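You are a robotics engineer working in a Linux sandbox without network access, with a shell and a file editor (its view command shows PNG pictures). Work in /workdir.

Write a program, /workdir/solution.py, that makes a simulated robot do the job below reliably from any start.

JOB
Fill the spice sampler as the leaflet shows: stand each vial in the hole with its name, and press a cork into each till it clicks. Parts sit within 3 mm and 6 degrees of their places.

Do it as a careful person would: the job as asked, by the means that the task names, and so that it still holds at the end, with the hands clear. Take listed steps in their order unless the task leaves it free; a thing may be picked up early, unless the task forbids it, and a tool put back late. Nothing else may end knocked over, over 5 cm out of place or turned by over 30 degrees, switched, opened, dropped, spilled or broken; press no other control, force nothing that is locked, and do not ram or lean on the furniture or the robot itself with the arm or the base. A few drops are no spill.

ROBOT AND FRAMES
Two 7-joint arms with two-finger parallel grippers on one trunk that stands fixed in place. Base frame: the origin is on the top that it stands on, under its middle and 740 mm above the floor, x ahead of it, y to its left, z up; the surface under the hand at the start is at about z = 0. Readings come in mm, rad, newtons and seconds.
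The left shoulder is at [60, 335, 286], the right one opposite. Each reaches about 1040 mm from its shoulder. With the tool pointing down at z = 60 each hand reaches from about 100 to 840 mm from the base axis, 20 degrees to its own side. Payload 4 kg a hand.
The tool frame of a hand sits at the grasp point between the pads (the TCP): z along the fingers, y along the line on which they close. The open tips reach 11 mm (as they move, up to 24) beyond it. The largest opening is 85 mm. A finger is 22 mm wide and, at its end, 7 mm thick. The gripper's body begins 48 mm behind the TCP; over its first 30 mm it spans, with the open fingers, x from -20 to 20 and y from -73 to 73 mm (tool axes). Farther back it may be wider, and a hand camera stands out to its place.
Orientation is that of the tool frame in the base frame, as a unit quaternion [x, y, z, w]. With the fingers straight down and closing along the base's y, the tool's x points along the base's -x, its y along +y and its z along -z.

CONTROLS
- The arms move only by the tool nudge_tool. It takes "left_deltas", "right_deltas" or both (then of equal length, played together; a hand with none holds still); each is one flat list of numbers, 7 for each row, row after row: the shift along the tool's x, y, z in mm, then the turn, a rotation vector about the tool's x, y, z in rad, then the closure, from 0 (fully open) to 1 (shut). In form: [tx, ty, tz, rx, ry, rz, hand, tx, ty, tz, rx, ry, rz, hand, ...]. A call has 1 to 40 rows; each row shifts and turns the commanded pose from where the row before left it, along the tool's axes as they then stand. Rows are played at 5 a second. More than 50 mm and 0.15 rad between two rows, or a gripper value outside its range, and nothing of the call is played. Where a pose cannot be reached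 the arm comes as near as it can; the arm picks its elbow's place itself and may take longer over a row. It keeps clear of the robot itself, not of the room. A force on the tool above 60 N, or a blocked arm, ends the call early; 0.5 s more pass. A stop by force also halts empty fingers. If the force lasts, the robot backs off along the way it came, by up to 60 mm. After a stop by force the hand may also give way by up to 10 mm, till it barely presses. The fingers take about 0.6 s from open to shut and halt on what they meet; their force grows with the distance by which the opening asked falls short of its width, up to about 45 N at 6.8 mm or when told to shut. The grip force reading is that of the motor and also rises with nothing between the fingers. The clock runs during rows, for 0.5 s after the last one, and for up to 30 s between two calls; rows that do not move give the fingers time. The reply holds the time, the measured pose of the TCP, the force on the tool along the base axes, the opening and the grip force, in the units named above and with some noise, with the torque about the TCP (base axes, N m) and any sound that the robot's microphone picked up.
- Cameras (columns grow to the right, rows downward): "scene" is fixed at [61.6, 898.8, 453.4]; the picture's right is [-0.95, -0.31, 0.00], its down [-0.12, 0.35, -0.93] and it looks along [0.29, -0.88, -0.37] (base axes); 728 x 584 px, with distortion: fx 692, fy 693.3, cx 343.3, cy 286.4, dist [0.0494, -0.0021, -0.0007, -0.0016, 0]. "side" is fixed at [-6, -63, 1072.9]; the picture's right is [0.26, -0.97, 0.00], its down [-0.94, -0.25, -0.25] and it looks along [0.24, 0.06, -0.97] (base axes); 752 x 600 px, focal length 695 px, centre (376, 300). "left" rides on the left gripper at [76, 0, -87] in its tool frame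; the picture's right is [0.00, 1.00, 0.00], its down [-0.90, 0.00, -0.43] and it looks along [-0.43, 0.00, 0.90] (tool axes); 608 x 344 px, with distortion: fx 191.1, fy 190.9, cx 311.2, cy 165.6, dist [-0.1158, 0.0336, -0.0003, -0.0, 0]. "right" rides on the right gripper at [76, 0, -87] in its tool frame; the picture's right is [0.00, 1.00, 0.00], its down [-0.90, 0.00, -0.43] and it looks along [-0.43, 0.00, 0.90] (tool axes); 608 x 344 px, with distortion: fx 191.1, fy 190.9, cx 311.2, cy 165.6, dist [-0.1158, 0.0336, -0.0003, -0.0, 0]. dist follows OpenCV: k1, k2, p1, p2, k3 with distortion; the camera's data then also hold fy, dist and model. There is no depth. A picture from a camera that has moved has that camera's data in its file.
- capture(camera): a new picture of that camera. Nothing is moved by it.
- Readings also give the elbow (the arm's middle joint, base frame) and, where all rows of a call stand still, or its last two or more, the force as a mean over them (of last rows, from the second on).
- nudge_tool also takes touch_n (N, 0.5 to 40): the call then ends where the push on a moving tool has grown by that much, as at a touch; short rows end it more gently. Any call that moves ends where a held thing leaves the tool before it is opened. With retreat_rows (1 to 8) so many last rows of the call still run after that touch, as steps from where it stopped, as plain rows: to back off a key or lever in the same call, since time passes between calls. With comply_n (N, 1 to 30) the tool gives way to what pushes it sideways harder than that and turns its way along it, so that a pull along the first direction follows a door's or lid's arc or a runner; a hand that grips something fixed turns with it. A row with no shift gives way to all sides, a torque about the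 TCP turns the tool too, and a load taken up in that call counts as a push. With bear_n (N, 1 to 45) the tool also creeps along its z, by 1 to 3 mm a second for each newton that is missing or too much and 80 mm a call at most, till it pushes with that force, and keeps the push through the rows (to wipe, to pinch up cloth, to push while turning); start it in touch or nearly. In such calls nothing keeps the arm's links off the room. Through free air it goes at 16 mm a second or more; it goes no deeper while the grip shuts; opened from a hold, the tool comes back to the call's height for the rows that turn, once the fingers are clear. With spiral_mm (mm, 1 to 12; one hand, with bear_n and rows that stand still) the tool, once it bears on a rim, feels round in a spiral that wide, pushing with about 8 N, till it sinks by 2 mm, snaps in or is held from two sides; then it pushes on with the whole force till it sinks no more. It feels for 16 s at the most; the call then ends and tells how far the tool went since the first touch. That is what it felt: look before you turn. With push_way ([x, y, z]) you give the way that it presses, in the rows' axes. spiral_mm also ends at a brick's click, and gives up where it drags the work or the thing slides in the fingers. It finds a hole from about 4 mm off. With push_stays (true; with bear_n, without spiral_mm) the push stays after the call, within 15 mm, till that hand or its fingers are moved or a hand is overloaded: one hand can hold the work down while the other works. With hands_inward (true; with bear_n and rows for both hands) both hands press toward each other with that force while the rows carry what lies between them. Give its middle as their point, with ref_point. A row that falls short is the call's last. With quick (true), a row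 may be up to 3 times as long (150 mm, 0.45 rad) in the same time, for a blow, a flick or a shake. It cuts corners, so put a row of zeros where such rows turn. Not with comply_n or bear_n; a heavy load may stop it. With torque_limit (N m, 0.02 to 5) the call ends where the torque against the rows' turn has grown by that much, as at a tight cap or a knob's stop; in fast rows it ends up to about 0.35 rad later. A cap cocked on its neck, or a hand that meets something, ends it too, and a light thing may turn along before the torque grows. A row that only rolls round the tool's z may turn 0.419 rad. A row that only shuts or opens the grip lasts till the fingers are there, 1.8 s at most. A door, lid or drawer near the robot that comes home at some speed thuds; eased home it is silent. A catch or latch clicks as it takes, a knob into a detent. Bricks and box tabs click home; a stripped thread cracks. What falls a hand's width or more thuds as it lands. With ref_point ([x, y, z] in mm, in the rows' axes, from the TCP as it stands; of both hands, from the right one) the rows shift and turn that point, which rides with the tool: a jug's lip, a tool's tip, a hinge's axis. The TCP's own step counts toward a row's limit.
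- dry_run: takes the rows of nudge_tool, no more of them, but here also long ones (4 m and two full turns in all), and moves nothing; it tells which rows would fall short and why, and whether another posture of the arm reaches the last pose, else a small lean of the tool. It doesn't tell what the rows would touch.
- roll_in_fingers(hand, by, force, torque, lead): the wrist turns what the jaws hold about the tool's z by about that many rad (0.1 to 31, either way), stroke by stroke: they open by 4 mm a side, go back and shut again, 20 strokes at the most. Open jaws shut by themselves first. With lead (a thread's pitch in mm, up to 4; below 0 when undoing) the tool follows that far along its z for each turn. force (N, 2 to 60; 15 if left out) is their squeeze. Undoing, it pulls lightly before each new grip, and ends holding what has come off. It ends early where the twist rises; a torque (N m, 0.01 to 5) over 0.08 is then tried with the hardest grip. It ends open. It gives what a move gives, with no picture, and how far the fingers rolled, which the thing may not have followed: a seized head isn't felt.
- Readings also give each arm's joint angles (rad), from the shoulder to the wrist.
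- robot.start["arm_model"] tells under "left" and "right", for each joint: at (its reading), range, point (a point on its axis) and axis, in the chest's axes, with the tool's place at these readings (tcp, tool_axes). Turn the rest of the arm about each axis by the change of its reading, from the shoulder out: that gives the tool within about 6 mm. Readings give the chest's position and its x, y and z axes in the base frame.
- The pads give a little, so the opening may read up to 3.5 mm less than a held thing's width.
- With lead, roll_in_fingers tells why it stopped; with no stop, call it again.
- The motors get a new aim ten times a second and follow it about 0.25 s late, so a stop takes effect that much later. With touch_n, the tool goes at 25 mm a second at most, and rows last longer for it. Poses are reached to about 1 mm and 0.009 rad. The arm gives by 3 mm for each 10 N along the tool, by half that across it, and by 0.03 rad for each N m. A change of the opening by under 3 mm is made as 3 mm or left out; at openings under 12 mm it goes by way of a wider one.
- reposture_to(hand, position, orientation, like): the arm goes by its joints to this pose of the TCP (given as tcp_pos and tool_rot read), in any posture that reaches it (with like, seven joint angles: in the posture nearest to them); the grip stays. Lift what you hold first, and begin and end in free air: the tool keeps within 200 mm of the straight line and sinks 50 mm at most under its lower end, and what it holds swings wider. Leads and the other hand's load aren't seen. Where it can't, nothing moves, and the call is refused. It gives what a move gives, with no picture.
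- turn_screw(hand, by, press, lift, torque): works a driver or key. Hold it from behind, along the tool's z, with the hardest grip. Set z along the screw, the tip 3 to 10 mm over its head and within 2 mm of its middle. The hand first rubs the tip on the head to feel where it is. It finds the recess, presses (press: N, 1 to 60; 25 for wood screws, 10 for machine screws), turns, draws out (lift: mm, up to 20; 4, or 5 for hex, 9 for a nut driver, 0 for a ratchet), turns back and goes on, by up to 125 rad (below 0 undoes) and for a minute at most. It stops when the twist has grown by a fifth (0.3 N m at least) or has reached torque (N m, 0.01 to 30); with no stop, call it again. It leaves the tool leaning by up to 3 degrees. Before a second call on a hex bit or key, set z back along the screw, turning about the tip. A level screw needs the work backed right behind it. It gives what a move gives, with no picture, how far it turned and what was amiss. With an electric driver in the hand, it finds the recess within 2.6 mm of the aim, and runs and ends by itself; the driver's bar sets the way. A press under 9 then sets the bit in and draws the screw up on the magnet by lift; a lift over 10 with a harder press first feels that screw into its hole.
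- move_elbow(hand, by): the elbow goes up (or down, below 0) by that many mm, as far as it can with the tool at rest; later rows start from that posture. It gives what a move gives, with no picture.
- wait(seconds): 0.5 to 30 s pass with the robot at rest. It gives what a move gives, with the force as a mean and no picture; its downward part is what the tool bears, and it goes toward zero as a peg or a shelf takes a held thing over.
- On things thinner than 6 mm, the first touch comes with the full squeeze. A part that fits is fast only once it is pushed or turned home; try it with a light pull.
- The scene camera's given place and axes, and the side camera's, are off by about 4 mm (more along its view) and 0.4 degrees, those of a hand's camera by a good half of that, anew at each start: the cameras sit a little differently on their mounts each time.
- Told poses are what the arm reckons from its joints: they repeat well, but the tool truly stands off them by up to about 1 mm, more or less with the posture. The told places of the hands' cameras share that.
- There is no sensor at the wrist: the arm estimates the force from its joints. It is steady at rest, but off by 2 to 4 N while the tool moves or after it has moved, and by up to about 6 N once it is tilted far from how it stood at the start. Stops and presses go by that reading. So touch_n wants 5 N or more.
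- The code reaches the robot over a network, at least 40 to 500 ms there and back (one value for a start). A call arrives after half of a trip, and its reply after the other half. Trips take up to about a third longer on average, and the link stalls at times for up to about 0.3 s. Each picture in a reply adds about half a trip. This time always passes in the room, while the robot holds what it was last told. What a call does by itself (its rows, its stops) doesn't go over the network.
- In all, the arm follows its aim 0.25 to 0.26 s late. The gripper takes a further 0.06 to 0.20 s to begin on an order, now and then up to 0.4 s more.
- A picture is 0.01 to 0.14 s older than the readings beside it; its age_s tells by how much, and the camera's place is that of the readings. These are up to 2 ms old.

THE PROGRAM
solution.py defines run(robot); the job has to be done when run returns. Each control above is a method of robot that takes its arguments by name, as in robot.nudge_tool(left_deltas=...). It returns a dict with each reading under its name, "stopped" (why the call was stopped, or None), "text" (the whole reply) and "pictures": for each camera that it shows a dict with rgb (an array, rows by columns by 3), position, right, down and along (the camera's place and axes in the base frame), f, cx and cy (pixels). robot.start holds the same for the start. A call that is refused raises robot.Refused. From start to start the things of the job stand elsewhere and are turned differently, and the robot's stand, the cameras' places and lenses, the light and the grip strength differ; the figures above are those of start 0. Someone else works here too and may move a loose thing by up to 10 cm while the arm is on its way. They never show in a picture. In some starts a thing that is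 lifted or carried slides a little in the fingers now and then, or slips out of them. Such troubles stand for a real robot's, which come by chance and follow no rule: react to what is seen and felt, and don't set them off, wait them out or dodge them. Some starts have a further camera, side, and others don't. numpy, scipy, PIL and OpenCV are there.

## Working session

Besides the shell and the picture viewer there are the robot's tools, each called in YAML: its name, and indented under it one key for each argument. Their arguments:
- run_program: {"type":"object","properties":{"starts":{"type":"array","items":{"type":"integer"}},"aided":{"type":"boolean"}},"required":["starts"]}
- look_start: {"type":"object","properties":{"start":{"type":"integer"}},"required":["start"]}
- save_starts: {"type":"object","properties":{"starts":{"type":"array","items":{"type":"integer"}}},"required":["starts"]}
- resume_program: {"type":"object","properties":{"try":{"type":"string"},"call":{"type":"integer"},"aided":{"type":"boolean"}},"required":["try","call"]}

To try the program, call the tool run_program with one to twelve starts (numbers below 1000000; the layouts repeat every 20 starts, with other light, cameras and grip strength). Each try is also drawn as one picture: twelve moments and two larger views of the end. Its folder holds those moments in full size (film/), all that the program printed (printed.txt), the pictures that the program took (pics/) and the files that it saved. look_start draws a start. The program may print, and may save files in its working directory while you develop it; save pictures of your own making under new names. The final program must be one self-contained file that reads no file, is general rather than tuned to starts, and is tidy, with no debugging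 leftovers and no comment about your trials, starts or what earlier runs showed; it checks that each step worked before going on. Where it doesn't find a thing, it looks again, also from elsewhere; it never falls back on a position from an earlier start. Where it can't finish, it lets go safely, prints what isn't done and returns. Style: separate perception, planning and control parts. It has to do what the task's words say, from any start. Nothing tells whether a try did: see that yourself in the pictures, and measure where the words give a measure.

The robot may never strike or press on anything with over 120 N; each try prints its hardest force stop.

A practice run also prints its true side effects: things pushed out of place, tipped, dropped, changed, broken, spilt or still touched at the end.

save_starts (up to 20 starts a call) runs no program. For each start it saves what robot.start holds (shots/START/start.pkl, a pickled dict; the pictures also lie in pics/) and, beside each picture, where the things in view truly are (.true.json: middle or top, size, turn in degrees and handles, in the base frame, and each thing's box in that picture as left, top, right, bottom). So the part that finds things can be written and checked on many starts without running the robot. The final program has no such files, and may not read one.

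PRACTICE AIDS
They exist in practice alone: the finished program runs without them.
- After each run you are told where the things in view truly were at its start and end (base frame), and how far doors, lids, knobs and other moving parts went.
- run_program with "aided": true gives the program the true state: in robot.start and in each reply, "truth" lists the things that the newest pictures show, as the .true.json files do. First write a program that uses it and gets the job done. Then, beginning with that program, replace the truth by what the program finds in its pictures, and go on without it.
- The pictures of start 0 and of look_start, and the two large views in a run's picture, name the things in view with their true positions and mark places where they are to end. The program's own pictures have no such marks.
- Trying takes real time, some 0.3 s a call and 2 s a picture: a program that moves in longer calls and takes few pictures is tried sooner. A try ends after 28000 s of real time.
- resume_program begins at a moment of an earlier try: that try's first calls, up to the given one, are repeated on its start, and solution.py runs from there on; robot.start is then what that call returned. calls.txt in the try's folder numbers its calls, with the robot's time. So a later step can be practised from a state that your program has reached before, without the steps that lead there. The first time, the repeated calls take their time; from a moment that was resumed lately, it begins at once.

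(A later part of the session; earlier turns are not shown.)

run_program:
  starts: [20,24,25,26,27,28,32,33]
  aided: true

```text
start 20: the program ran to its end; ended at 1909 s after 1460 calls; force stops 0; side effects: none; picture: runs/015_start20/film.png
truly, at the start (base frame, mm): fennel vial middle [419.0, 153.0, 44.0], turned -19.0 degrees; cardamom vial middle [242.0, 405.0, 44.0], turned 4.0 degrees; cacao vial middle [514.0, 433.0, 44.0], turned -49.0 degrees; hibiscus vial middle [432.0, 74.0, 44.0], turned 126.0 degrees; cinnamon vial middle [265.0, 106.0, 44.0], turned -144.0 degrees; chilli vial middle [471.0, 340.0, 44.0], turned 154.0 degrees; pea flower vial middle [394.0, 221.0, 44.0], turned -98.0 degrees; vial cork middle [432.0, -248.0, 13.0], turned -80.0 degrees; vial cork middle [575.0, -195.0, 13.0], turned -153.0 degrees; vial cork middle [214.0, -205.0, 13.0], turned 141.0 degrees; vial cork middle [465.0, -358.0, 13.0], turned -173.0 degrees; vial cork middle [393.0, -31.0, 13.0], turned 167.0 degrees; vial cork middle [391.0, -348.0, 13.0], turned 58.0 degrees; vial cork middle [213.0, -369.0, 13.0], turned 49.0 degrees; leaflet middle [635.0, 75.0, 133.0], turned -86.0 degrees; lemongrass canister middle [682.0, -360.0, 72.0], turned -95.0 degrees
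truly, at the end (base frame, mm): fennel vial middle [335.0, 204.0, 52.0], turned -178.0 degrees; cardamom vial middle [334.0, 156.0, 52.0], turned -26.0 degrees; cacao vial middle [335.0, 108.0, 52.0], turned -33.0 degrees; hibiscus vial middle [335.0, 60.0, 52.0], turned 126.0 degrees; cinnamon vial middle [335.0, 12.0, 52.0], turned 80.0 degrees; chilli vial middle [335.0, -36.0, 52.0], turned 139.0 degrees; pea flower vial middle [335.0, -84.0, 52.0], turned -90.0 degrees; vial cork middle [334.0, 156.0, 97.0], turned -80.0 degrees; vial cork middle [335.0, 108.0, 97.0], turned -153.0 degrees; vial cork middle [335.0, -84.0, 97.0], turned 44.0 degrees; vial cork middle [335.0, 60.0, 97.0], turned -170.0 degrees; vial cork middle [335.0, 204.0, 97.0], turned 123.0 degrees; vial cork middle [335.0, 12.0, 97.0], turned 38.0 degrees; vial cork middle [335.0, -36.0, 97.0], turned 152.0 degrees; chamomile canister middle [677.0, -470.0, 72.0], turned -78.0 degrees; lemongrass canister middle [682.0, -360.0, 72.0], turned -95.0 degrees
Looking again: DROP fennel.
Looking again: DROP cacao.
Looking again: the part slipped out of the fingers.
Looking again: the part slipped out of the fingers.
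Looking again: the part slipped out of the fingers.
Looking again: DROP cork.
Looking again: the cork is not where it was.
Looking again: DROP cork.
Looking again: DROP cork.
Looking again: the right elbow is in the way.
The sampler is filled and corked.

start 24: the program ran to its end; ended at 1939 s after 1311 calls; force stops 0; side effects: none; picture: runs/015_start24/film.png
truly, at the start (base frame, mm): fennel vial middle [339.0, 247.0, 44.0], turned 133.0 degrees; cardamom vial middle [266.0, 172.0, 44.0], turned 27.0 degrees; cacao vial middle [219.0, 252.0, 44.0], turned 77.0 degrees; hibiscus vial middle [201.0, 320.0, 44.0], turned 180.0 degrees; cinnamon vial middle [385.0, -180.0, 44.0], turned -173.0 degrees; chilli vial middle [99.0, 155.0, 44.0], turned 153.0 degrees; pea flower vial middle [372.0, 155.0, 44.0], turned -54.0 degrees; vial cork middle [466.0, -176.0, 13.0], turned -57.0 degrees; vial cork middle [257.0, -75.0, 13.0], turned -100.0 degrees; vial cork middle [389.0, -550.0, 13.0], turned 160.0 degrees; vial cork middle [219.0, -338.0, 13.0], turned 139.0 degrees; vial cork middle [582.0, -452.0, 13.0], turned -123.0 degrees; vial cork middle [485.0, -8.0, 13.0], turned -88.0 degrees; vial cork middle [477.0, -270.0, 13.0], turned -41.0 degrees; leaflet middle [633.0, -31.0, 133.0], turned -91.0 degrees
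truly, at the end (base frame, mm): fennel vial middle [335.0, 54.0, 52.0], turned -28.0 degrees; cardamom vial middle [335.0, 7.0, 52.0], turned 27.0 degrees; cacao vial middle [334.0, -42.0, 52.0], turned 167.0 degrees; hibiscus vial middle [334.0, -90.0, 52.0], turned 133.0 degrees; cinnamon vial middle [335.0, -138.0, 52.0], turned -173.0 degrees; chilli vial middle [335.0, -186.0, 52.0], turned 153.0 degrees; pea flower vial middle [336.0, -233.0, 52.0], turned -54.0 degrees; vial cork middle [335.0, 7.0, 97.0], turned -57.0 degrees; vial cork middle [335.0, 54.0, 97.0], turned -57.0 degrees; vial cork middle [335.0, -138.0, 97.0], turned 159.0 degrees; vial cork middle [335.0, -186.0, 97.0], turned 95.0 degrees; vial cork middle [336.0, -233.0, 97.0], turned -73.0 degrees; vial cork middle [334.0, -90.0, 97.0], turned -86.0 degrees; vial cork middle [334.0, -42.0, 97.0], turned -38.0 degrees; lemongrass canister middle [678.0, -506.0, 72.0], turned -101.0 degrees; chamomile canister middle [677.0, -620.0, 72.0], turned -78.0 degrees
Looking again: the part slipped out of the fingers.
Looking again: DROP fennel.
Looking again: DROP cacao.
Looking again: the part slipped out of the fingers.
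Looking again: the part slipped out of the fingers.
Looking again: DROP cork.
Looking again: DROP cork.
Looking again: DROP cork.
Looking again: the right elbow is in the way.
The sampler is filled and corked.

start 25: the program ran to its end; ended at 1182 s after 939 calls; force stops 0; side effects: none; picture: runs/015_start25/film.png
truly, at the start (base frame, mm): fennel vial middle [313.0, 271.0, 44.0], turned -51.0 degrees; cardamom vial middle [313.0, 351.0, 44.0], turned -32.0 degrees; cacao vial middle [274.0, 154.0, 44.0], turned -119.0 degrees; hibiscus vial middle [188.0, 217.0, 44.0], turned 39.0 degrees; cinnamon vial middle [139.0, 119.0, 44.0], turned 38.0 degrees; chilli vial middle [371.0, 44.0, 44.0], turned -117.0 degrees; pea flower vial middle [435.0, 195.0, 44.0], turned 20.0 degrees; vial cork middle [151.0, -326.0, 13.0], turned -88.0 degrees; vial cork middle [207.0, -375.0, 13.0], turned -14.0 degrees; vial cork middle [377.0, -315.0, 13.0], turned -90.0 degrees; vial cork middle [469.0, -386.0, 13.0], turned 105.0 degrees; vial cork middle [402.0, -71.0, 13.0], turned -22.0 degrees; vial cork middle [339.0, -229.0, 13.0], turned 64.0 degrees; vial cork middle [186.0, -197.0, 13.0], turned 60.0 degrees; leaflet middle [566.0, -111.0, 133.0], turned -94.0 degrees; lemongrass canister middle [632.0, -510.0, 72.0], turned -95.0 degrees
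truly, at the end (base frame, mm): fennel vial middle [285.0, 54.0, 52.0], turned 160.0 degrees; cardamom vial middle [285.0, 6.0, 52.0], turned -106.0 degrees; cacao vial middle [285.0, -42.0, 52.0], turned -119.0 degrees; hibiscus vial middle [285.0, -90.0, 52.0], turned 39.0 degrees; cinnamon vial middle [285.0, -138.0, 52.0], turned 38.0 degrees; chilli vial middle [285.0, -186.0, 52.0], turned -106.0 degrees; pea flower vial middle [285.0, -234.0, 52.0], turned 18.0 degrees; vial cork middle [285.0, -138.0, 97.0], turned -134.0 degrees; vial cork middle [285.0, -234.0, 97.0], turned -43.0 degrees; vial cork middle [285.0, -90.0, 97.0], turned -90.0 degrees; vial cork middle [285.0, -186.0, 97.0], turned 105.0 degrees; vial cork middle [285.0, 54.0, 97.0], turned -25.0 degrees; vial cork middle [285.0, 6.0, 97.0], turned 109.0 degrees; vial cork middle [285.0, -42.0, 97.0], turned 60.0 degrees; lemongrass canister middle [632.0, -510.0, 72.0], turned -95.0 degrees; chamomile canister middle [627.0, -620.0, 72.0], turned -78.0 degrees
Looking again: DROP fennel.
Looking again: the part slipped out of the fingers.
Looking again: DROP cardamom.
Looking again: DROP cork.
Looking again: DROP cork.
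Looking again: the part slipped out of the fingers.
Looking again: DROP cork.
The sampler is filled and corked.

start 26: the program ran to its end; ended at 1867 s after 1379 calls; force stops 0; side effects: none; picture: runs/015_start26/film.png
truly, at the start (base frame, mm): fennel vial middle [246.0, 298.0, 44.0], turned 68.0 degrees; cardamom vial middle [333.0, 174.0, 44.0], turned -73.0 degrees; cacao vial middle [403.0, 181.0, 44.0], turned -109.0 degrees; hibiscus vial middle [339.0, 60.0, 44.0], turned 118.0 degrees; cinnamon vial middle [210.0, 207.0, 44.0], turned -124.0 degrees; chilli vial middle [332.0, 265.0, 44.0], turned 23.0 degrees; pea flower vial middle [186.0, 26.0, 44.0], turned -39.0 degrees; vial cork middle [143.0, -169.0, 13.0], turned 161.0 degrees; vial cork middle [335.0, 7.0, 13.0], turned 88.0 degrees; vial cork middle [408.0, 0.0, 13.0], turned -22.0 degrees; vial cork middle [173.0, -287.0, 13.0], turned -91.0 degrees; vial cork middle [379.0, -94.0, 13.0], turned 24.0 degrees; vial cork middle [435.0, -107.0, 13.0], turned 69.0 degrees; vial cork middle [428.0, -165.0, 13.0], turned 85.0 degrees; leaflet middle [595.0, 47.0, 133.0], turned -91.0 degrees; lemongrass canister middle [632.0, -360.0, 72.0], turned -95.0 degrees
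truly, at the end (base frame, mm): fennel vial middle [286.0, 204.0, 52.0], turned 68.0 degrees; cardamom vial middle [285.0, 156.0, 52.0], turned -120.0 degrees; cacao vial middle [285.0, 108.0, 52.0], turned -109.0 degrees; hibiscus vial middle [285.0, 60.0, 52.0], turned -69.0 degrees; cinnamon vial middle [285.0, 12.0, 52.0], turned -169.0 degrees; chilli vial middle [285.0, -36.0, 52.0], turned 23.0 degrees; pea flower vial middle [285.0, -84.0, 52.0], turned -39.0 degrees; vial cork middle [285.0, 108.0, 97.0], turned 160.0 degrees; vial cork middle [286.0, 204.0, 97.0], turned 39.0 degrees; vial cork middle [285.0, -84.0, 97.0], turned 176.0 degrees; vial cork middle [285.0, -36.0, 97.0], turned -25.0 degrees; vial cork middle [285.0, 156.0, 97.0], turned 23.0 degrees; vial cork middle [285.0, 12.0, 97.0], turned -67.0 degrees; vial cork middle [285.0, 60.0, 97.0], turned 62.0 degrees; chamomile canister middle [627.0, -470.0, 72.0], turned -78.0 degrees; lemongrass canister middle [632.0, -360.0, 72.0], turned -95.0 degrees
Looking again: DROP cardamom.
Looking again: DROP hibiscus.
Looking again: the right elbow is in the way.
Looking again: the right elbow is in the way.
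Looking again: the cork is not where it was.
Looking again: DROP cork.
Looking again: DROP cork.
Looking again: DROP cork.
The sampler is filled and corked.

start 27: the program ran to its end; ended at 1272 s after 990 calls; force stops 0; side effects: none; picture: runs/015_start27/film.png
truly, at the start (base frame, mm): fennel vial middle [281.0, 252.0, 44.0], turned -52.0 degrees; cardamom vial middle [237.0, -54.0, 44.0], turned 24.0 degrees; cacao vial middle [373.0, 234.0, 44.0], turned 129.0 degrees; hibiscus vial middle [169.0, 145.0, 44.0], turned 24.0 degrees; cinnamon vial middle [202.0, 246.0, 44.0], turned 138.0 degrees; chilli vial middle [433.0, 310.0, 44.0], turned 52.0 degrees; pea flower vial middle [418.0, 369.0, 44.0], turned -55.0 degrees; vial cork middle [460.0, -391.0, 13.0], turned -18.0 degrees; vial cork middle [442.0, -127.0, 13.0], turned 84.0 degrees; vial cork middle [130.0, -272.0, 13.0], turned 71.0 degrees; vial cork middle [443.0, -213.0, 13.0], turned -57.0 degrees; vial cork middle [157.0, 29.0, 13.0], turned 86.0 degrees; vial cork middle [297.0, -313.0, 13.0], turned 76.0 degrees; vial cork middle [354.0, -450.0, 13.0], turned -90.0 degrees; leaflet middle [638.0, -40.0, 133.0], turned -90.0 degrees
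truly, at the end (base frame, mm): fennel vial middle [335.0, 104.0, 52.0], turned -51.0 degrees; cardamom vial middle [335.0, 57.0, 52.0], turned 24.0 degrees; cacao vial middle [335.0, 8.0, 52.0], turned -173.0 degrees; hibiscus vial middle [335.0, -40.0, 52.0], turned 24.0 degrees; cinnamon vial middle [335.0, -87.0, 52.0], turned 137.0 degrees; chilli vial middle [335.0, -135.0, 52.0], turned 59.0 degrees; pea flower vial middle [335.0, -183.0, 52.0], turned -70.0 degrees; vial cork middle [335.0, -87.0, 97.0], turned 45.0 degrees; vial cork middle [335.0, 104.0, 97.0], turned 83.0 degrees; vial cork middle [335.0, -40.0, 97.0], turned 72.0 degrees; vial cork middle [335.0, 57.0, 97.0], turned -56.0 degrees; vial cork middle [335.0, -183.0, 97.0], turned 102.0 degrees; vial cork middle [335.0, 8.0, 97.0], turned 76.0 degrees; vial cork middle [335.0, -135.0, 97.0], turned -103.0 degrees; lemongrass canister middle [682.0, -460.0, 72.0], turned -95.0 degrees; chamomile canister middle [677.0, -570.0, 72.0], turned -78.0 degrees
Looking again: DROP cacao.
Looking again: the left elbow is in the way.
Looking again: the part slipped out of the fingers.
Looking again: DROP chilli.
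Looking again: DROP cork.
Looking again: DROP cork.
Looking again: DROP cork.
The sampler is filled and corked.

start 28: the program ran to its end; ended at 1280 s after 939 calls; force stops 0; side effects: none; picture: runs/015_start28/film.png
truly, at the start (base frame, mm): fennel vial middle [134.0, 277.0, 44.0], turned -92.0 degrees; cardamom vial middle [402.0, 209.0, 44.0], turned 52.0 degrees; cacao vial middle [83.0, 206.0, 44.0], turned -107.0 degrees; hibiscus vial middle [326.0, -114.0, 44.0], turned -12.0 degrees; cinnamon vial middle [25.0, 251.0, 44.0], turned -87.0 degrees; chilli vial middle [160.0, 424.0, 44.0], turned 74.0 degrees; pea flower vial middle [490.0, 260.0, 44.0], turned -37.0 degrees; vial cork middle [70.0, -78.0, 13.0], turned 141.0 degrees; vial cork middle [380.0, -71.0, 13.0], turned -78.0 degrees; vial cork middle [332.0, 47.0, 13.0], turned 2.0 degrees; vial cork middle [438.0, -338.0, 13.0], turned 111.0 degrees; vial cork middle [294.0, -315.0, 13.0], turned -129.0 degrees; vial cork middle [295.0, -28.0, 13.0], turned 67.0 degrees; vial cork middle [152.0, -155.0, 13.0], turned -179.0 degrees; leaflet middle [544.0, 8.0, 133.0], turned -91.0 degrees; lemongrass canister middle [582.0, -410.0, 72.0], turned -95.0 degrees
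truly, at the end (base frame, mm): fennel vial middle [236.0, 154.0, 52.0], turned -108.0 degrees; cardamom vial middle [235.0, 106.0, 52.0], turned 52.0 degrees; cacao vial middle [235.0, 58.0, 52.0], turned 118.0 degrees; hibiscus vial middle [235.0, 10.0, 52.0], turned -127.0 degrees; cinnamon vial middle [235.0, -38.0, 52.0], turned -26.0 degrees; chilli vial middle [236.0, -86.0, 52.0], turned 34.0 degrees; pea flower vial middle [235.0, -133.0, 52.0], turned -37.0 degrees; vial cork middle [235.0, 10.0, 97.0], turned 143.0 degrees; vial cork middle [235.0, 106.0, 97.0], turned -79.0 degrees; vial cork middle [236.0, 154.0, 97.0], turned 3.0 degrees; vial cork middle [236.0, -86.0, 97.0], turned 111.0 degrees; vial cork middle [235.0, -38.0, 97.0], turned -130.0 degrees; vial cork middle [235.0, -133.0, 97.0], turned 82.0 degrees; vial cork middle [235.0, 58.0, 97.0], turned 151.0 degrees; chamomile canister middle [577.0, -520.0, 72.0], turned -78.0 degrees; lemongrass canister middle [582.0, -410.0, 72.0], turned -95.0 degrees
Looking again: the right elbow is in the way.
Looking again: DROP hibiscus.
Looking again: there is no way to take the cinnamon.
Looking again: there is no way to take the cinnamon.
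Looking again: DROP chilli.
Looking again: DROP cork.
Looking again: DROP cork.
Looking again: DROP cork.
The sampler is filled and corked.

start 32: the program ran to its end; ended at 1229 s after 869 calls; force stops 0; side effects: none; picture: runs/015_start32/film.png
truly, at the start (base frame, mm): fennel vial middle [500.0, 37.0, 44.0], turned 30.0 degrees; cardamom vial middle [323.0, 183.0, 44.0], turned 65.0 degrees; cacao vial middle [234.0, 284.0, 44.0], turned 14.0 degrees; hibiscus vial middle [441.0, -89.0, 44.0], turned -18.0 degrees; cinnamon vial middle [478.0, 106.0, 44.0], turned -166.0 degrees; chilli vial middle [380.0, -10.0, 44.0], turned 23.0 degrees; pea flower vial middle [436.0, 7.0, 44.0], turned 152.0 degrees; vial cork middle [406.0, -151.0, 13.0], turned -179.0 degrees; vial cork middle [489.0, -517.0, 13.0], turned 17.0 degrees; vial cork middle [230.0, -318.0, 13.0], turned 130.0 degrees; vial cork middle [335.0, -493.0, 13.0], turned -130.0 degrees; vial cork middle [481.0, -192.0, 13.0], turned 4.0 degrees; vial cork middle [393.0, -240.0, 13.0], turned -126.0 degrees; vial cork middle [406.0, -416.0, 13.0], turned 132.0 degrees; leaflet middle [638.0, -90.0, 133.0], turned -90.0 degrees; lemongrass canister middle [682.0, -510.0, 72.0], turned -95.0 degrees
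truly, at the end (base frame, mm): fennel vial middle [335.0, 54.0, 52.0], turned 30.0 degrees; cardamom vial middle [335.0, 6.0, 52.0], turned 64.0 degrees; cacao vial middle [335.0, -41.0, 52.0], turned 1.0 degrees; hibiscus vial middle [335.0, -90.0, 52.0], turned -19.0 degrees; cinnamon vial middle [335.0, -138.0, 52.0], turned -163.0 degrees; chilli vial middle [336.0, -186.0, 52.0], turned 83.0 degrees; pea flower vial middle [335.0, -234.0, 52.0], turned 23.0 degrees; vial cork middle [335.0, 54.0, 97.0], turned -148.0 degrees; vial cork middle [336.0, -186.0, 97.0], turned 33.0 degrees; vial cork middle [335.0, -90.0, 97.0], turned 131.0 degrees; vial cork middle [335.0, -234.0, 97.0], turned 79.0 degrees; vial cork middle [335.0, -41.0, 97.0], turned 93.0 degrees; vial cork middle [335.0, 6.0, 97.0], turned -79.0 degrees; vial cork middle [335.0, -138.0, 97.0], turned 132.0 degrees; lemongrass canister middle [682.0, -510.0, 72.0], turned -95.0 degrees; chamomile canister middle [677.0, -620.0, 72.0], turned -78.0 degrees
Looking again: DROP cacao.
Looking again: DROP pea flower.
Looking again: DROP cork.
Looking again: DROP cork.
Looking again: DROP cork.
Looking again: the part slipped out of the fingers.
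The sampler is filled and corked.

start 33: the program ran to its end; ended at 1594 s after 1099 calls; force stops 0; side effects: none; picture: runs/015_start33/film.png
truly, at the start (base frame, mm): fennel vial middle [110.0, 119.0, 44.0], turned -68.0 degrees; cardamom vial middle [413.0, 233.0, 44.0], turned 37.0 degrees; cacao vial middle [377.0, 485.0, 44.0], turned 179.0 degrees; hibiscus vial middle [352.0, 248.0, 44.0], turned 65.0 degrees; cinnamon vial middle [137.0, 30.0, 44.0], turned 166.0 degrees; chilli vial middle [207.0, 395.0, 44.0], turned 83.0 degrees; pea flower vial middle [232.0, 252.0, 44.0], turned 127.0 degrees; vial cork middle [140.0, -58.0, 13.0], turned -176.0 degrees; vial cork middle [360.0, -288.0, 13.0], turned -17.0 degrees; vial cork middle [414.0, -379.0, 13.0], turned -121.0 degrees; vial cork middle [237.0, -344.0, 13.0], turned -120.0 degrees; vial cork middle [386.0, -102.0, 13.0], turned -48.0 degrees; vial cork middle [443.0, 20.0, 13.0], turned -168.0 degrees; vial cork middle [211.0, 123.0, 13.0], turned 97.0 degrees; leaflet middle [592.0, 57.0, 133.0], turned -89.0 degrees; lemongrass canister middle [632.0, -360.0, 72.0], turned -95.0 degrees
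truly, at the end (base frame, mm): fennel vial middle [285.0, 204.0, 52.0], turned -68.0 degrees; cardamom vial middle [285.0, 156.0, 52.0], turned 173.0 degrees; cacao vial middle [285.0, 108.0, 52.0], turned 134.0 degrees; hibiscus vial middle [285.0, 60.0, 52.0], turned 64.0 degrees; cinnamon vial middle [284.0, 12.0, 52.0], turned 139.0 degrees; chilli vial middle [285.0, -35.0, 52.0], turned 53.0 degrees; pea flower vial middle [285.0, -84.0, 52.0], turned 126.0 degrees; vial cork middle [285.0, 60.0, 97.0], turned -175.0 degrees; vial cork middle [284.0, 12.0, 97.0], turned 50.0 degrees; vial cork middle [285.0, -35.0, 97.0], turned -121.0 degrees; vial cork middle [285.0, -84.0, 97.0], turned -76.0 degrees; vial cork middle [285.0, 108.0, 97.0], turned -49.0 degrees; vial cork middle [285.0, 156.0, 97.0], turned -168.0 degrees; vial cork middle [285.0, 204.0, 97.0], turned 54.0 degrees; chamomile canister middle [627.0, -470.0, 72.0], turned -78.0 degrees; lemongrass canister middle [632.0, -360.0, 72.0], turned -95.0 degrees
Looking again: DROP cardamom.
Looking again: DROP cacao.
Looking again: the part slipped out of the fingers.
Looking again: the part slipped out of the fingers.
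Looking again: the part slipped out of the fingers.
Looking again: DROP cork.
Looking again: DROP cork.
Looking again: DROP cork.
The sampler is filled and corked.
```

```bash
cd /workdir; ls; ls runs | tail -20; grep -h "leant on" runs/015*/log.txt | head; wc -l src/*.py
```

```text
a.txt
b.txt
ba.py
build.sh
cam.py
col.pkl
data.py
dev_drag.py
dev_drop.py
dev_kin.py
dev_log.py
dev_truth.py
exlib.py
fake.py
kintest.py
lg.sh
mont.py
pics
pr.sh
runs
shots
sm.py
solution.py
src
src_w4
start0
t31.py
t_cal.py
t_close.py
t_col.py
t_cork.py
t_dbg.py
t_dims.py
t_elbow.py
t_find.py
t_fit.py
t_held.py
t_hole.py
t_kin.py
t_kin2.py
t_low.py
t_low2.py
t_mem.py
t_moves.py
t_plan.py
t_rack.py
t_room.py
t_stuck.py
t_tint.py
t_tint2.py
v
viz.py
011_start36
012_start32
013_start21
013_start22
013_start23
013_start29
013_start31
013_start33
013_start34
013_start35
014_start2
014_start3
015_start20
015_start24
015_start25
015_start26
015_start27
015_start28
015_start32
015_start33
  t=1766 n256 r go<go [ 418.6 -432.8  345.8] e[108, -484, 675] w0.0 F[-1.6, 2.0, -1.5]  the right upper arm leant on something, up to 35 N|hardest press of base, trunk or arm so far: 34 N
  t=1770 n256 r reset_posture<reset_posture [ 360.4 -239.9  339.9] e[66, -333, 707] w0.0 F[-2.3, 0.2, 0.0]  the right upper arm leant on something, up to 34 N|hardest press of base, trunk or arm so far: 34 N
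  274 src/00_head.py
   39 src/05_hand.py
  227 src/10_view.py
   65 src/20_room.py
  253 src/30_parts.py
  430 src/40_plan.py
  122 src/50_control.py
  435 src/60_job.py
 1845 total
```

```bash
cd /workdir; cat src/00_head.py src/05_hand.py src/20_room.py
```

```text
"""Fill the spice sampler: stand each vial in the hole with its name, then cork them all.

The file has four parts:
  perception  finds the rack, the room and the parts in the hand cameras' pictures,
  planning    picks an arm, a grasp and a way that keep clear of everything,
  control     moves an arm and reads what it feels,
  the job     takes the leaflet's steps in their order and checks each of them.

Lengths are in mm, angles in rad, places in the base frame. A hand's pose is
[x, y, z, yaw, pitch]. The fingers always close along a level line; at yaw 0 the
camera is on the robot's side of them, and a pitch above 0 raises the camera's side.
"""
import copy
import itertools
from collections import Counter
from dataclasses import dataclass, field, replace
from functools import lru_cache

import cv2
import numpy as np
from scipy.optimize import least_squares, linear_sum_assignment
from scipy.spatial import ConvexHull
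from scipy.spatial.transform import Rotation

UP = np.array([0.0, 0.0, 1.0])
HANDS = ("left", "right")
SIDE = {"left": 1, "right": -1}

# The leaflet's steps for the vials; the corks come after them.
LEAFLET_STEPS = (("fennel", "cardamom"), ("cacao", "hibiscus"), ("cinnamon", "chilli", "pea flower"))
# Colours as hue (degrees) and saturation, see tint_of. A name is printed on the same colour
# on the rack and on the vial's band; the spice looks paler through the glass.
NAME_TINTS = {"fennel": (81, 0.90), "cardamom": (143, 0.35), "cacao": (53, 0.30), "hibiscus": (10, 0.40),
              "cinnamon": (65, 0.93), "chilli": (35, 0.75), "pea flower": (-111, 0.55)}
SPICE_TINTS = {"fennel": (84, 0.25), "cardamom": (106, 0.16), "cacao": (53, 0.10), "hibiscus": (20, 0.18),
               "cinnamon": (54, 0.24), "chilli": (41, 0.30), "pea flower": (-99, 0.15)}
CORK_TINT = (65, 0.42)
PART_NAMES = (*NAME_TINTS, "cork")

# The rack, in its own frame: the origin is the middle hole, the labels lie toward -x.
HOLES = 7
HOLE_PITCH = 48.0
HOLE_RADIUS = 15.4
HOLE_FLOOR = 8.0
RACK_TOP = 34.0
RACK_SPAN_X = (-55.0, 29.0)
RACK_HALF_LENGTH = 175.0
LABEL_SPAN_X = (-47.6, -24.3)
LABEL_HALF_WIDTH = 21.7

# The parts, measured from the end that goes in first.
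VIAL_RADIUS, VIAL_LENGTH = 15.0, 88.0
CORK_RADIUS, CORK_LENGTH = 16.0, 25.0
PLUG_RADIUS, PLUG_LENGTH = 11.8, 13.0
VIAL_MOUTH = HOLE_FLOOR + VIAL_LENGTH

# The leaflet's board leans back from its lower edge.
LEAFLET_WIDTH, LEAFLET_HEIGHT, LEAFLET_DEPTH = 420.0, 265.0, 193.0
LEAFLET_LEAN = np.radians(30.0)
BULKY_HEIGHT = 150.0


class Trouble(Exception):
    """A step did not work; the job looks again and tries anew."""


def unit(v):
    return v / np.maximum(np.linalg.norm(v, axis=-1, keepdims=True), 1e-9)


def wrap(angle):
    return (angle + np.pi) % (2 * np.pi) - np.pi


def turn(axis, angle):
    """The rotation matrix for an angle about a unit axis."""
    return cv2.Rodrigues(np.asarray(axis, float) * angle)[0]


def rotvec(matrix):
    return cv2.Rodrigues(np.ascontiguousarray(matrix))[0].ravel()


def heading(yaw):
    return np.array([np.cos(yaw), np.sin(yaw), 0.0])


def between(start, end, step):
    start, end = np.asarray(start, float), np.asarray(end, float)
    return np.linspace(start, end, int(np.ceil(np.linalg.norm(end - start) / step)) + 1)


def tool_axes(pose):
    """The tool's x, y and z axes, as columns, of a hand's pose."""
    cy, sy, cp, sp = np.cos(pose[3]), np.sin(pose[3]), np.cos(pose[4]), np.sin(pose[4])
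    return np.array([[-cy * cp, -sy, -cy * sp], [-sy * cp, cy, -sy * sp], [sp, 0.0, -cp]])


def at_height(pose, z):
    return np.array([pose[0], pose[1], z, pose[3], pose[4]])


@dataclass(eq=False)
class Part:
    """A vial (by its name) or a cork. Its axis runs from its foot to the mouth or the head."""
    name: str
    foot: np.ndarray
    axis: np.ndarray
    score: float = 1.0

    @property
    def is_cork(self):
        return self.name == "cork"

    @property
    def radius(self):
        return CORK_RADIUS if self.is_cork else VIAL_RADIUS

    @property
    def length(self):
        return CORK_LENGTH if self.is_cork else VIAL_LENGTH

    @property
    def middle(self):
        return self.point(self.length / 2)

    @property
    def upright(self):
        return self.axis[2] > 0.97

    @property
    def lying(self):
        return abs(self.axis[2]) <= 0.97

    @property
    def bottom(self):
        """The height of its lowest point."""
        foot_radius = PLUG_RADIUS if self.is_cork else self.radius
        rims = ((0.0, foot_radius), (PLUG_LENGTH, self.radius), (self.length, self.radius))
        return min(self.point(h)[2] - r * np.hypot(*self.axis[:2]) for h, r in rims)

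    def gap_to(self, other):
        """How far the two are from lying alike, in mm."""
        return np.linalg.norm(self.middle - other.middle) + 30 * np.linalg.norm(self.axis - other.axis)

    def placed_at(self, middle, axis):
        return replace(self, foot=middle - self.length / 2 * axis, axis=axis)

    def on_table(self):
        return replace(self, foot=self.foot - self.bottom * UP)

    def point(self, height):
        return self.foot + height * self.axis

    def surface(self):
        """Points all round the part."""
        angles = np.arange(8) * np.pi / 4
        ring = self.radius * np.column_stack([np.cos(angles), np.sin(angles)]) @ np.linalg.svd(self.axis[None])[2][1:]
        return np.vstack([point + ring for point in between(self.foot, self.point(self.length), 20)])

    def moved(self, origin, axes):
        """This part, given in a frame with that origin and those axes, in the outer frame."""
        return replace(self, foot=origin + axes @ self.foot, axis=axes @ self.axis)

    def seen_from(self, origin, axes):
        """This part in a frame with that origin and those axes."""
        return replace(self, foot=axes.T @ (self.foot - origin), axis=axes.T @ self.axis)


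@dataclass
class Rack:
    """The rack's place, and the name beside each hole, from the reader's left to right."""
    x: float
    y: float
    yaw: float
    names: tuple = ()

    def to_base(self, points, z=RACK_TOP):
        points = np.asarray(points, float)
        c, s = np.cos(self.yaw), np.sin(self.yaw)
        x, y = points[..., 0], points[..., 1]
        return np.stack([self.x + c * x - s * y, self.y + s * x + c * y, z + 0 * x], axis=-1)

    @staticmethod
    def hole_y(index):
        return ((HOLES - 1) / 2 - index) * HOLE_PITCH

    def hole(self, index, z=RACK_TOP):
        return self.to_base([0.0, self.hole_y(index)], z)

    def corners(self):
        flat = list(itertools.product(RACK_SPAN_X, (-RACK_HALF_LENGTH, RACK_HALF_LENGTH)))
        return np.vstack([self.to_base(flat, 0.0), self.to_base(flat)])


@dataclass
class Leaflet:
    """The middle of the board's lower edge, and the way it leans (yaw 0: toward +x)."""
    x: float
    y: float
    yaw: float

    def board(self, across, height):
        """Points of the board, by their place along its lower edge and their height."""
        across, height = np.broadcast_arrays(across, height)
        back = height * np.tan(LEAFLET_LEAN)
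        c, s = np.cos(self.yaw), np.sin(self.yaw)
        return np.stack([self.x + c * back - s * across, self.y + s * back + c * across, height], axis=-1)

    def corners(self):
        across = np.array([-0.5, 0.5]) * LEAFLET_WIDTH
        front = self.board(across, 0.0)
        behind = front + LEAFLET_DEPTH * heading(self.yaw)
        return np.vstack([front, behind, self.board(across, LEAFLET_HEIGHT)])


@dataclass
class Room:
    """What stands round the work: two walls, the leaflet and bulky things (boxes, low and high corner)."""
    right_wall: float = -480.0
    back_wall: float = 630.0
    left_edge: float = 740.0
    leaflet: Leaflet = None
    boxes: tuple = ()

    def table(self, step, z=0.0):
        """A grid of points over the table."""
        return level_grid((0.0, self.back_wall), (self.right_wall, self.left_edge), z, step)


@dataclass
class Scene:
    """All that is known: the room, the rack, the parts on the table and those in the rack."""
    room: Room = field(default_factory=Room)
    rack: Rack = None
    loose: list = field(default_factory=list)
    placed: list = field(default_factory=list)

    @property
    def is_known(self):
        """Whether the rack has been found and its labels read."""
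        return bool(self.rack and self.rack.names)

    def goal(self, name, hole):
        """A vial or a cork as it is to stand at that hole."""
        return Part(name, self.rack.hole(hole, VIAL_MOUTH - PLUG_LENGTH if name == "cork" else HOLE_FLOOR), UP)

    def holes_for(self, name):
        return range(HOLES) if name == "cork" else [self.rack.names.index(name)]

    def is_at(self, part, hole):
        return np.linalg.norm(part.foot - self.goal(part.name, hole).foot) < 5

    def empty_holes(self, name):
        """The holes that still lack a part of that name."""
        return [hole for hole in self.holes_for(name)
                if not any(part.name == name and self.is_at(part, hole) for part in self.placed)]

    def lacks(self, name):
        """Whether a part of that name is neither in the rack nor known on the table."""
        return sum(part.name == name for part in self.loose) < len(self.empty_holes(name))

    def forget(self, name, hole):
        self.placed = [part for part in self.placed if part.name != name or not self.is_at(part, hole)]

    def bulky(self):
        """The convex things on the table, each as its corners and how unsure they are."""
        bodies = [(box_corners(*MAST_BRACKET), 3.0)] + [(box_corners(*box), 5.0) for box in self.room.boxes]
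        if self.room.leaflet:
            bodies.append((self.room.leaflet.corners(), 8.0))
        if self.rack:
            bodies.append((self.rack.corners(), 0.0))
        return bodies


# ---- The robot's shape ---------------------------------------------------------------

SHOULDERS = {"left": np.array([60.0, 330.0, 286.0]), "right": np.array([60.0, -330.0, 286.0])}
COLUMN_RADIUS, LINK_RADIUS = 52.0, 48.0
MAST_FOOT_RADIUS, MAST_FOOT_TOP = 52.0, 80.0
MAST_BRACKET = ((-112.0, -30.0, 0.0), (78.0, 30.0, 104.0))
MAST_POLE, MAST_POLE_RADIUS = ((23.0, 0.0, 100.0), (-170.0, 0.0, 800.0)), 24.0

# The hand, in the tool frame.
CAMERA_IN_TOOL = np.array([76.0, 0.0, -87.0])
WRIST_BEHIND_TCP = 309.5
WIDEST_OPENING = 85.0
PAD_HALF_WIDTH = 11.0
HAND_RADIUS = 40.0
HAND_FITTINGS = (((-57, -25, -115), (-20, 25, -80)), ((62, -13, -110), (97, 13, -78)),
                 ((20, -13, -125), (70, 13, -98)), ((38, -46, -160), (78, 46, -133)))


def tip_reach(opening):
    """How far the finger tips stand beyond the TCP; the linkage moves them as it closes."""
    return np.sqrt(57.5 ** 2 - (opening / 2 - 5.7) ** 2) - 33.0


def box_corners(low, high):
    return np.array(list(itertools.product(*zip(low, high))), float)


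def finger_boxes(opening):
    """Boxes (low and high corner) round the pads, the links and the palm."""
    half, tip = opening / 2, tip_reach(opening)
    one_side = [((-PAD_HALF_WIDTH, half, tip - 38), (PAD_HALF_WIDTH, half + 7.5, tip)),
                ((-10, half, tip - 38), (10, half + 12, tip - 14)),
                ((-14, half, tip - 48), (14, half + 21, tip - 36)),
                ((-20, min(half - 3, 22), -64), (20, half + 14, tip - 42)),
                ((-16, half + 10, -100), (16, max(half + 31, 68), tip - 42))]
    mirrored = [((a[0], -b[1], a[2]), (b[0], -a[1], b[2])) for a, b in one_side]
    return one_side + mirrored + [((-20, -42, -100), (20, 42, -56))]


# ---- The room ------------------------------------------------------------------------

def rise_along(image, axis, cells):
    """How much greater the image is just ahead of each cell than just behind it."""
    kernel = np.repeat([-1.0, 0.0, 1.0], (cells, 1, cells)) / cells
    return cv2.filter2D(image, -1, kernel[:, None] if axis == 0 else kernel[None])


def median_where(image, valid, axis):
    """The median of the valid cells along an axis; 0 where there are too few."""
    return np.ma.median(np.ma.array(image, mask=~valid), axis=axis).filled(0) * (valid.sum(axis=axis) > 12)


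def find_leaflet(grid, brighter, step):
    """The board's lower edge: a line of the board's width where the table turns to white paper."""
    edge = np.clip(brighter, -0.1, 0.7) - 0.25
    across = np.arange(-LEAFLET_WIDTH / 2, LEAFLET_WIDTH / 2 + 1, 2 * step)
    best = (0.15, None)
    for yaw in np.radians(np.arange(-20, 21)):
        shifts = np.round(Leaflet(0, 0, yaw).board(across, 0.0)[:, :2] / step).astype(int)
        score = np.mean([np.roll(edge, -shift, axis=(0, 1)) for shift in shifts], axis=0)
        cell = np.unravel_index(score.argmax(), score.shape)
        best = max(best, (score[cell], Leaflet(*grid[cell][:2], yaw)), key=lambda entry: entry[0])
    return best[1]


def find_room(views, rack):
    """The walls, the leaflet and the tins along the back wall, from what the views show at the table's level."""
    step = 4.0
    grid = level_grid((100, 900), (-820, 900), 0.0, step)
    x, y = grid[..., 0], grid[..., 1]
    colour, seen = mosaic(views, grid)
    logs = np.log(colour + 10)
    light = logs.mean(axis=2)
    sure = cv2.erode(seen.astype(np.uint8), np.ones((9, 9), np.uint8)).astype(bool)
    tint = logs - light[..., None]
    tint -= np.median(tint[seen & (x < 450) & (np.abs(y) < 450)], axis=0)

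    room = Room()
    middle = sure & (x > 150) & (x < 450)
    wall = median_where(-rise_along(light, 1, 3), middle, 0) * (y[0] < -400)
    room.right_wall = y[0, wall.argmax()] if wall.max() > 0.12 else y[middle].min()
    other_top = (median_where(np.linalg.norm(tint, axis=2), middle, 0) > 0.11) & (y[0] > 400)
    room.left_edge = y[0, other_top.argmax()] if other_top.any() else y[middle].max()

    between_sides = (y > room.right_wall + 20) & (y < room.left_edge - 20)
    brighter = rise_along(light, 0, 3)
    before_wall = between_sides & (x > rack.x + 60) & (x < rack.x + 330)
    room.leaflet = find_leaflet(grid, brighter * (sure & before_wall), step)
    beside = sure & between_sides
    if room.leaflet:
        beside &= np.abs(y - room.leaflet.y) > LEAFLET_WIDTH / 2 + 40
    wall = median_where(brighter, beside, 1) * (x[:, 0] > rack.x + 200)
    room.back_wall = x[wall.argmax(), 0] if wall.max() > 0.08 else x[sure].max()

    coloured = beside & (np.linalg.norm(tint, axis=2) > 0.15) & (np.abs(x - room.back_wall + 70) < 70)
    count, labels = cv2.connectedComponents(cv2.dilate(coloured.astype(np.uint8), np.ones((3, 3), np.uint8)))
    for label in range(1, count):
        cells = grid[(labels == label) & coloured]
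        low, high = cells.min(axis=0), cells.max(axis=0)
        if len(cells) * step ** 2 > 2200 and high[0] > room.back_wall - 30:
            low[1] = room.right_wall if low[1] < room.right_wall + 150 else low[1]
            room.boxes += ((low, np.array([room.back_wall, high[1], BULKY_HEIGHT])),)
    return room
```

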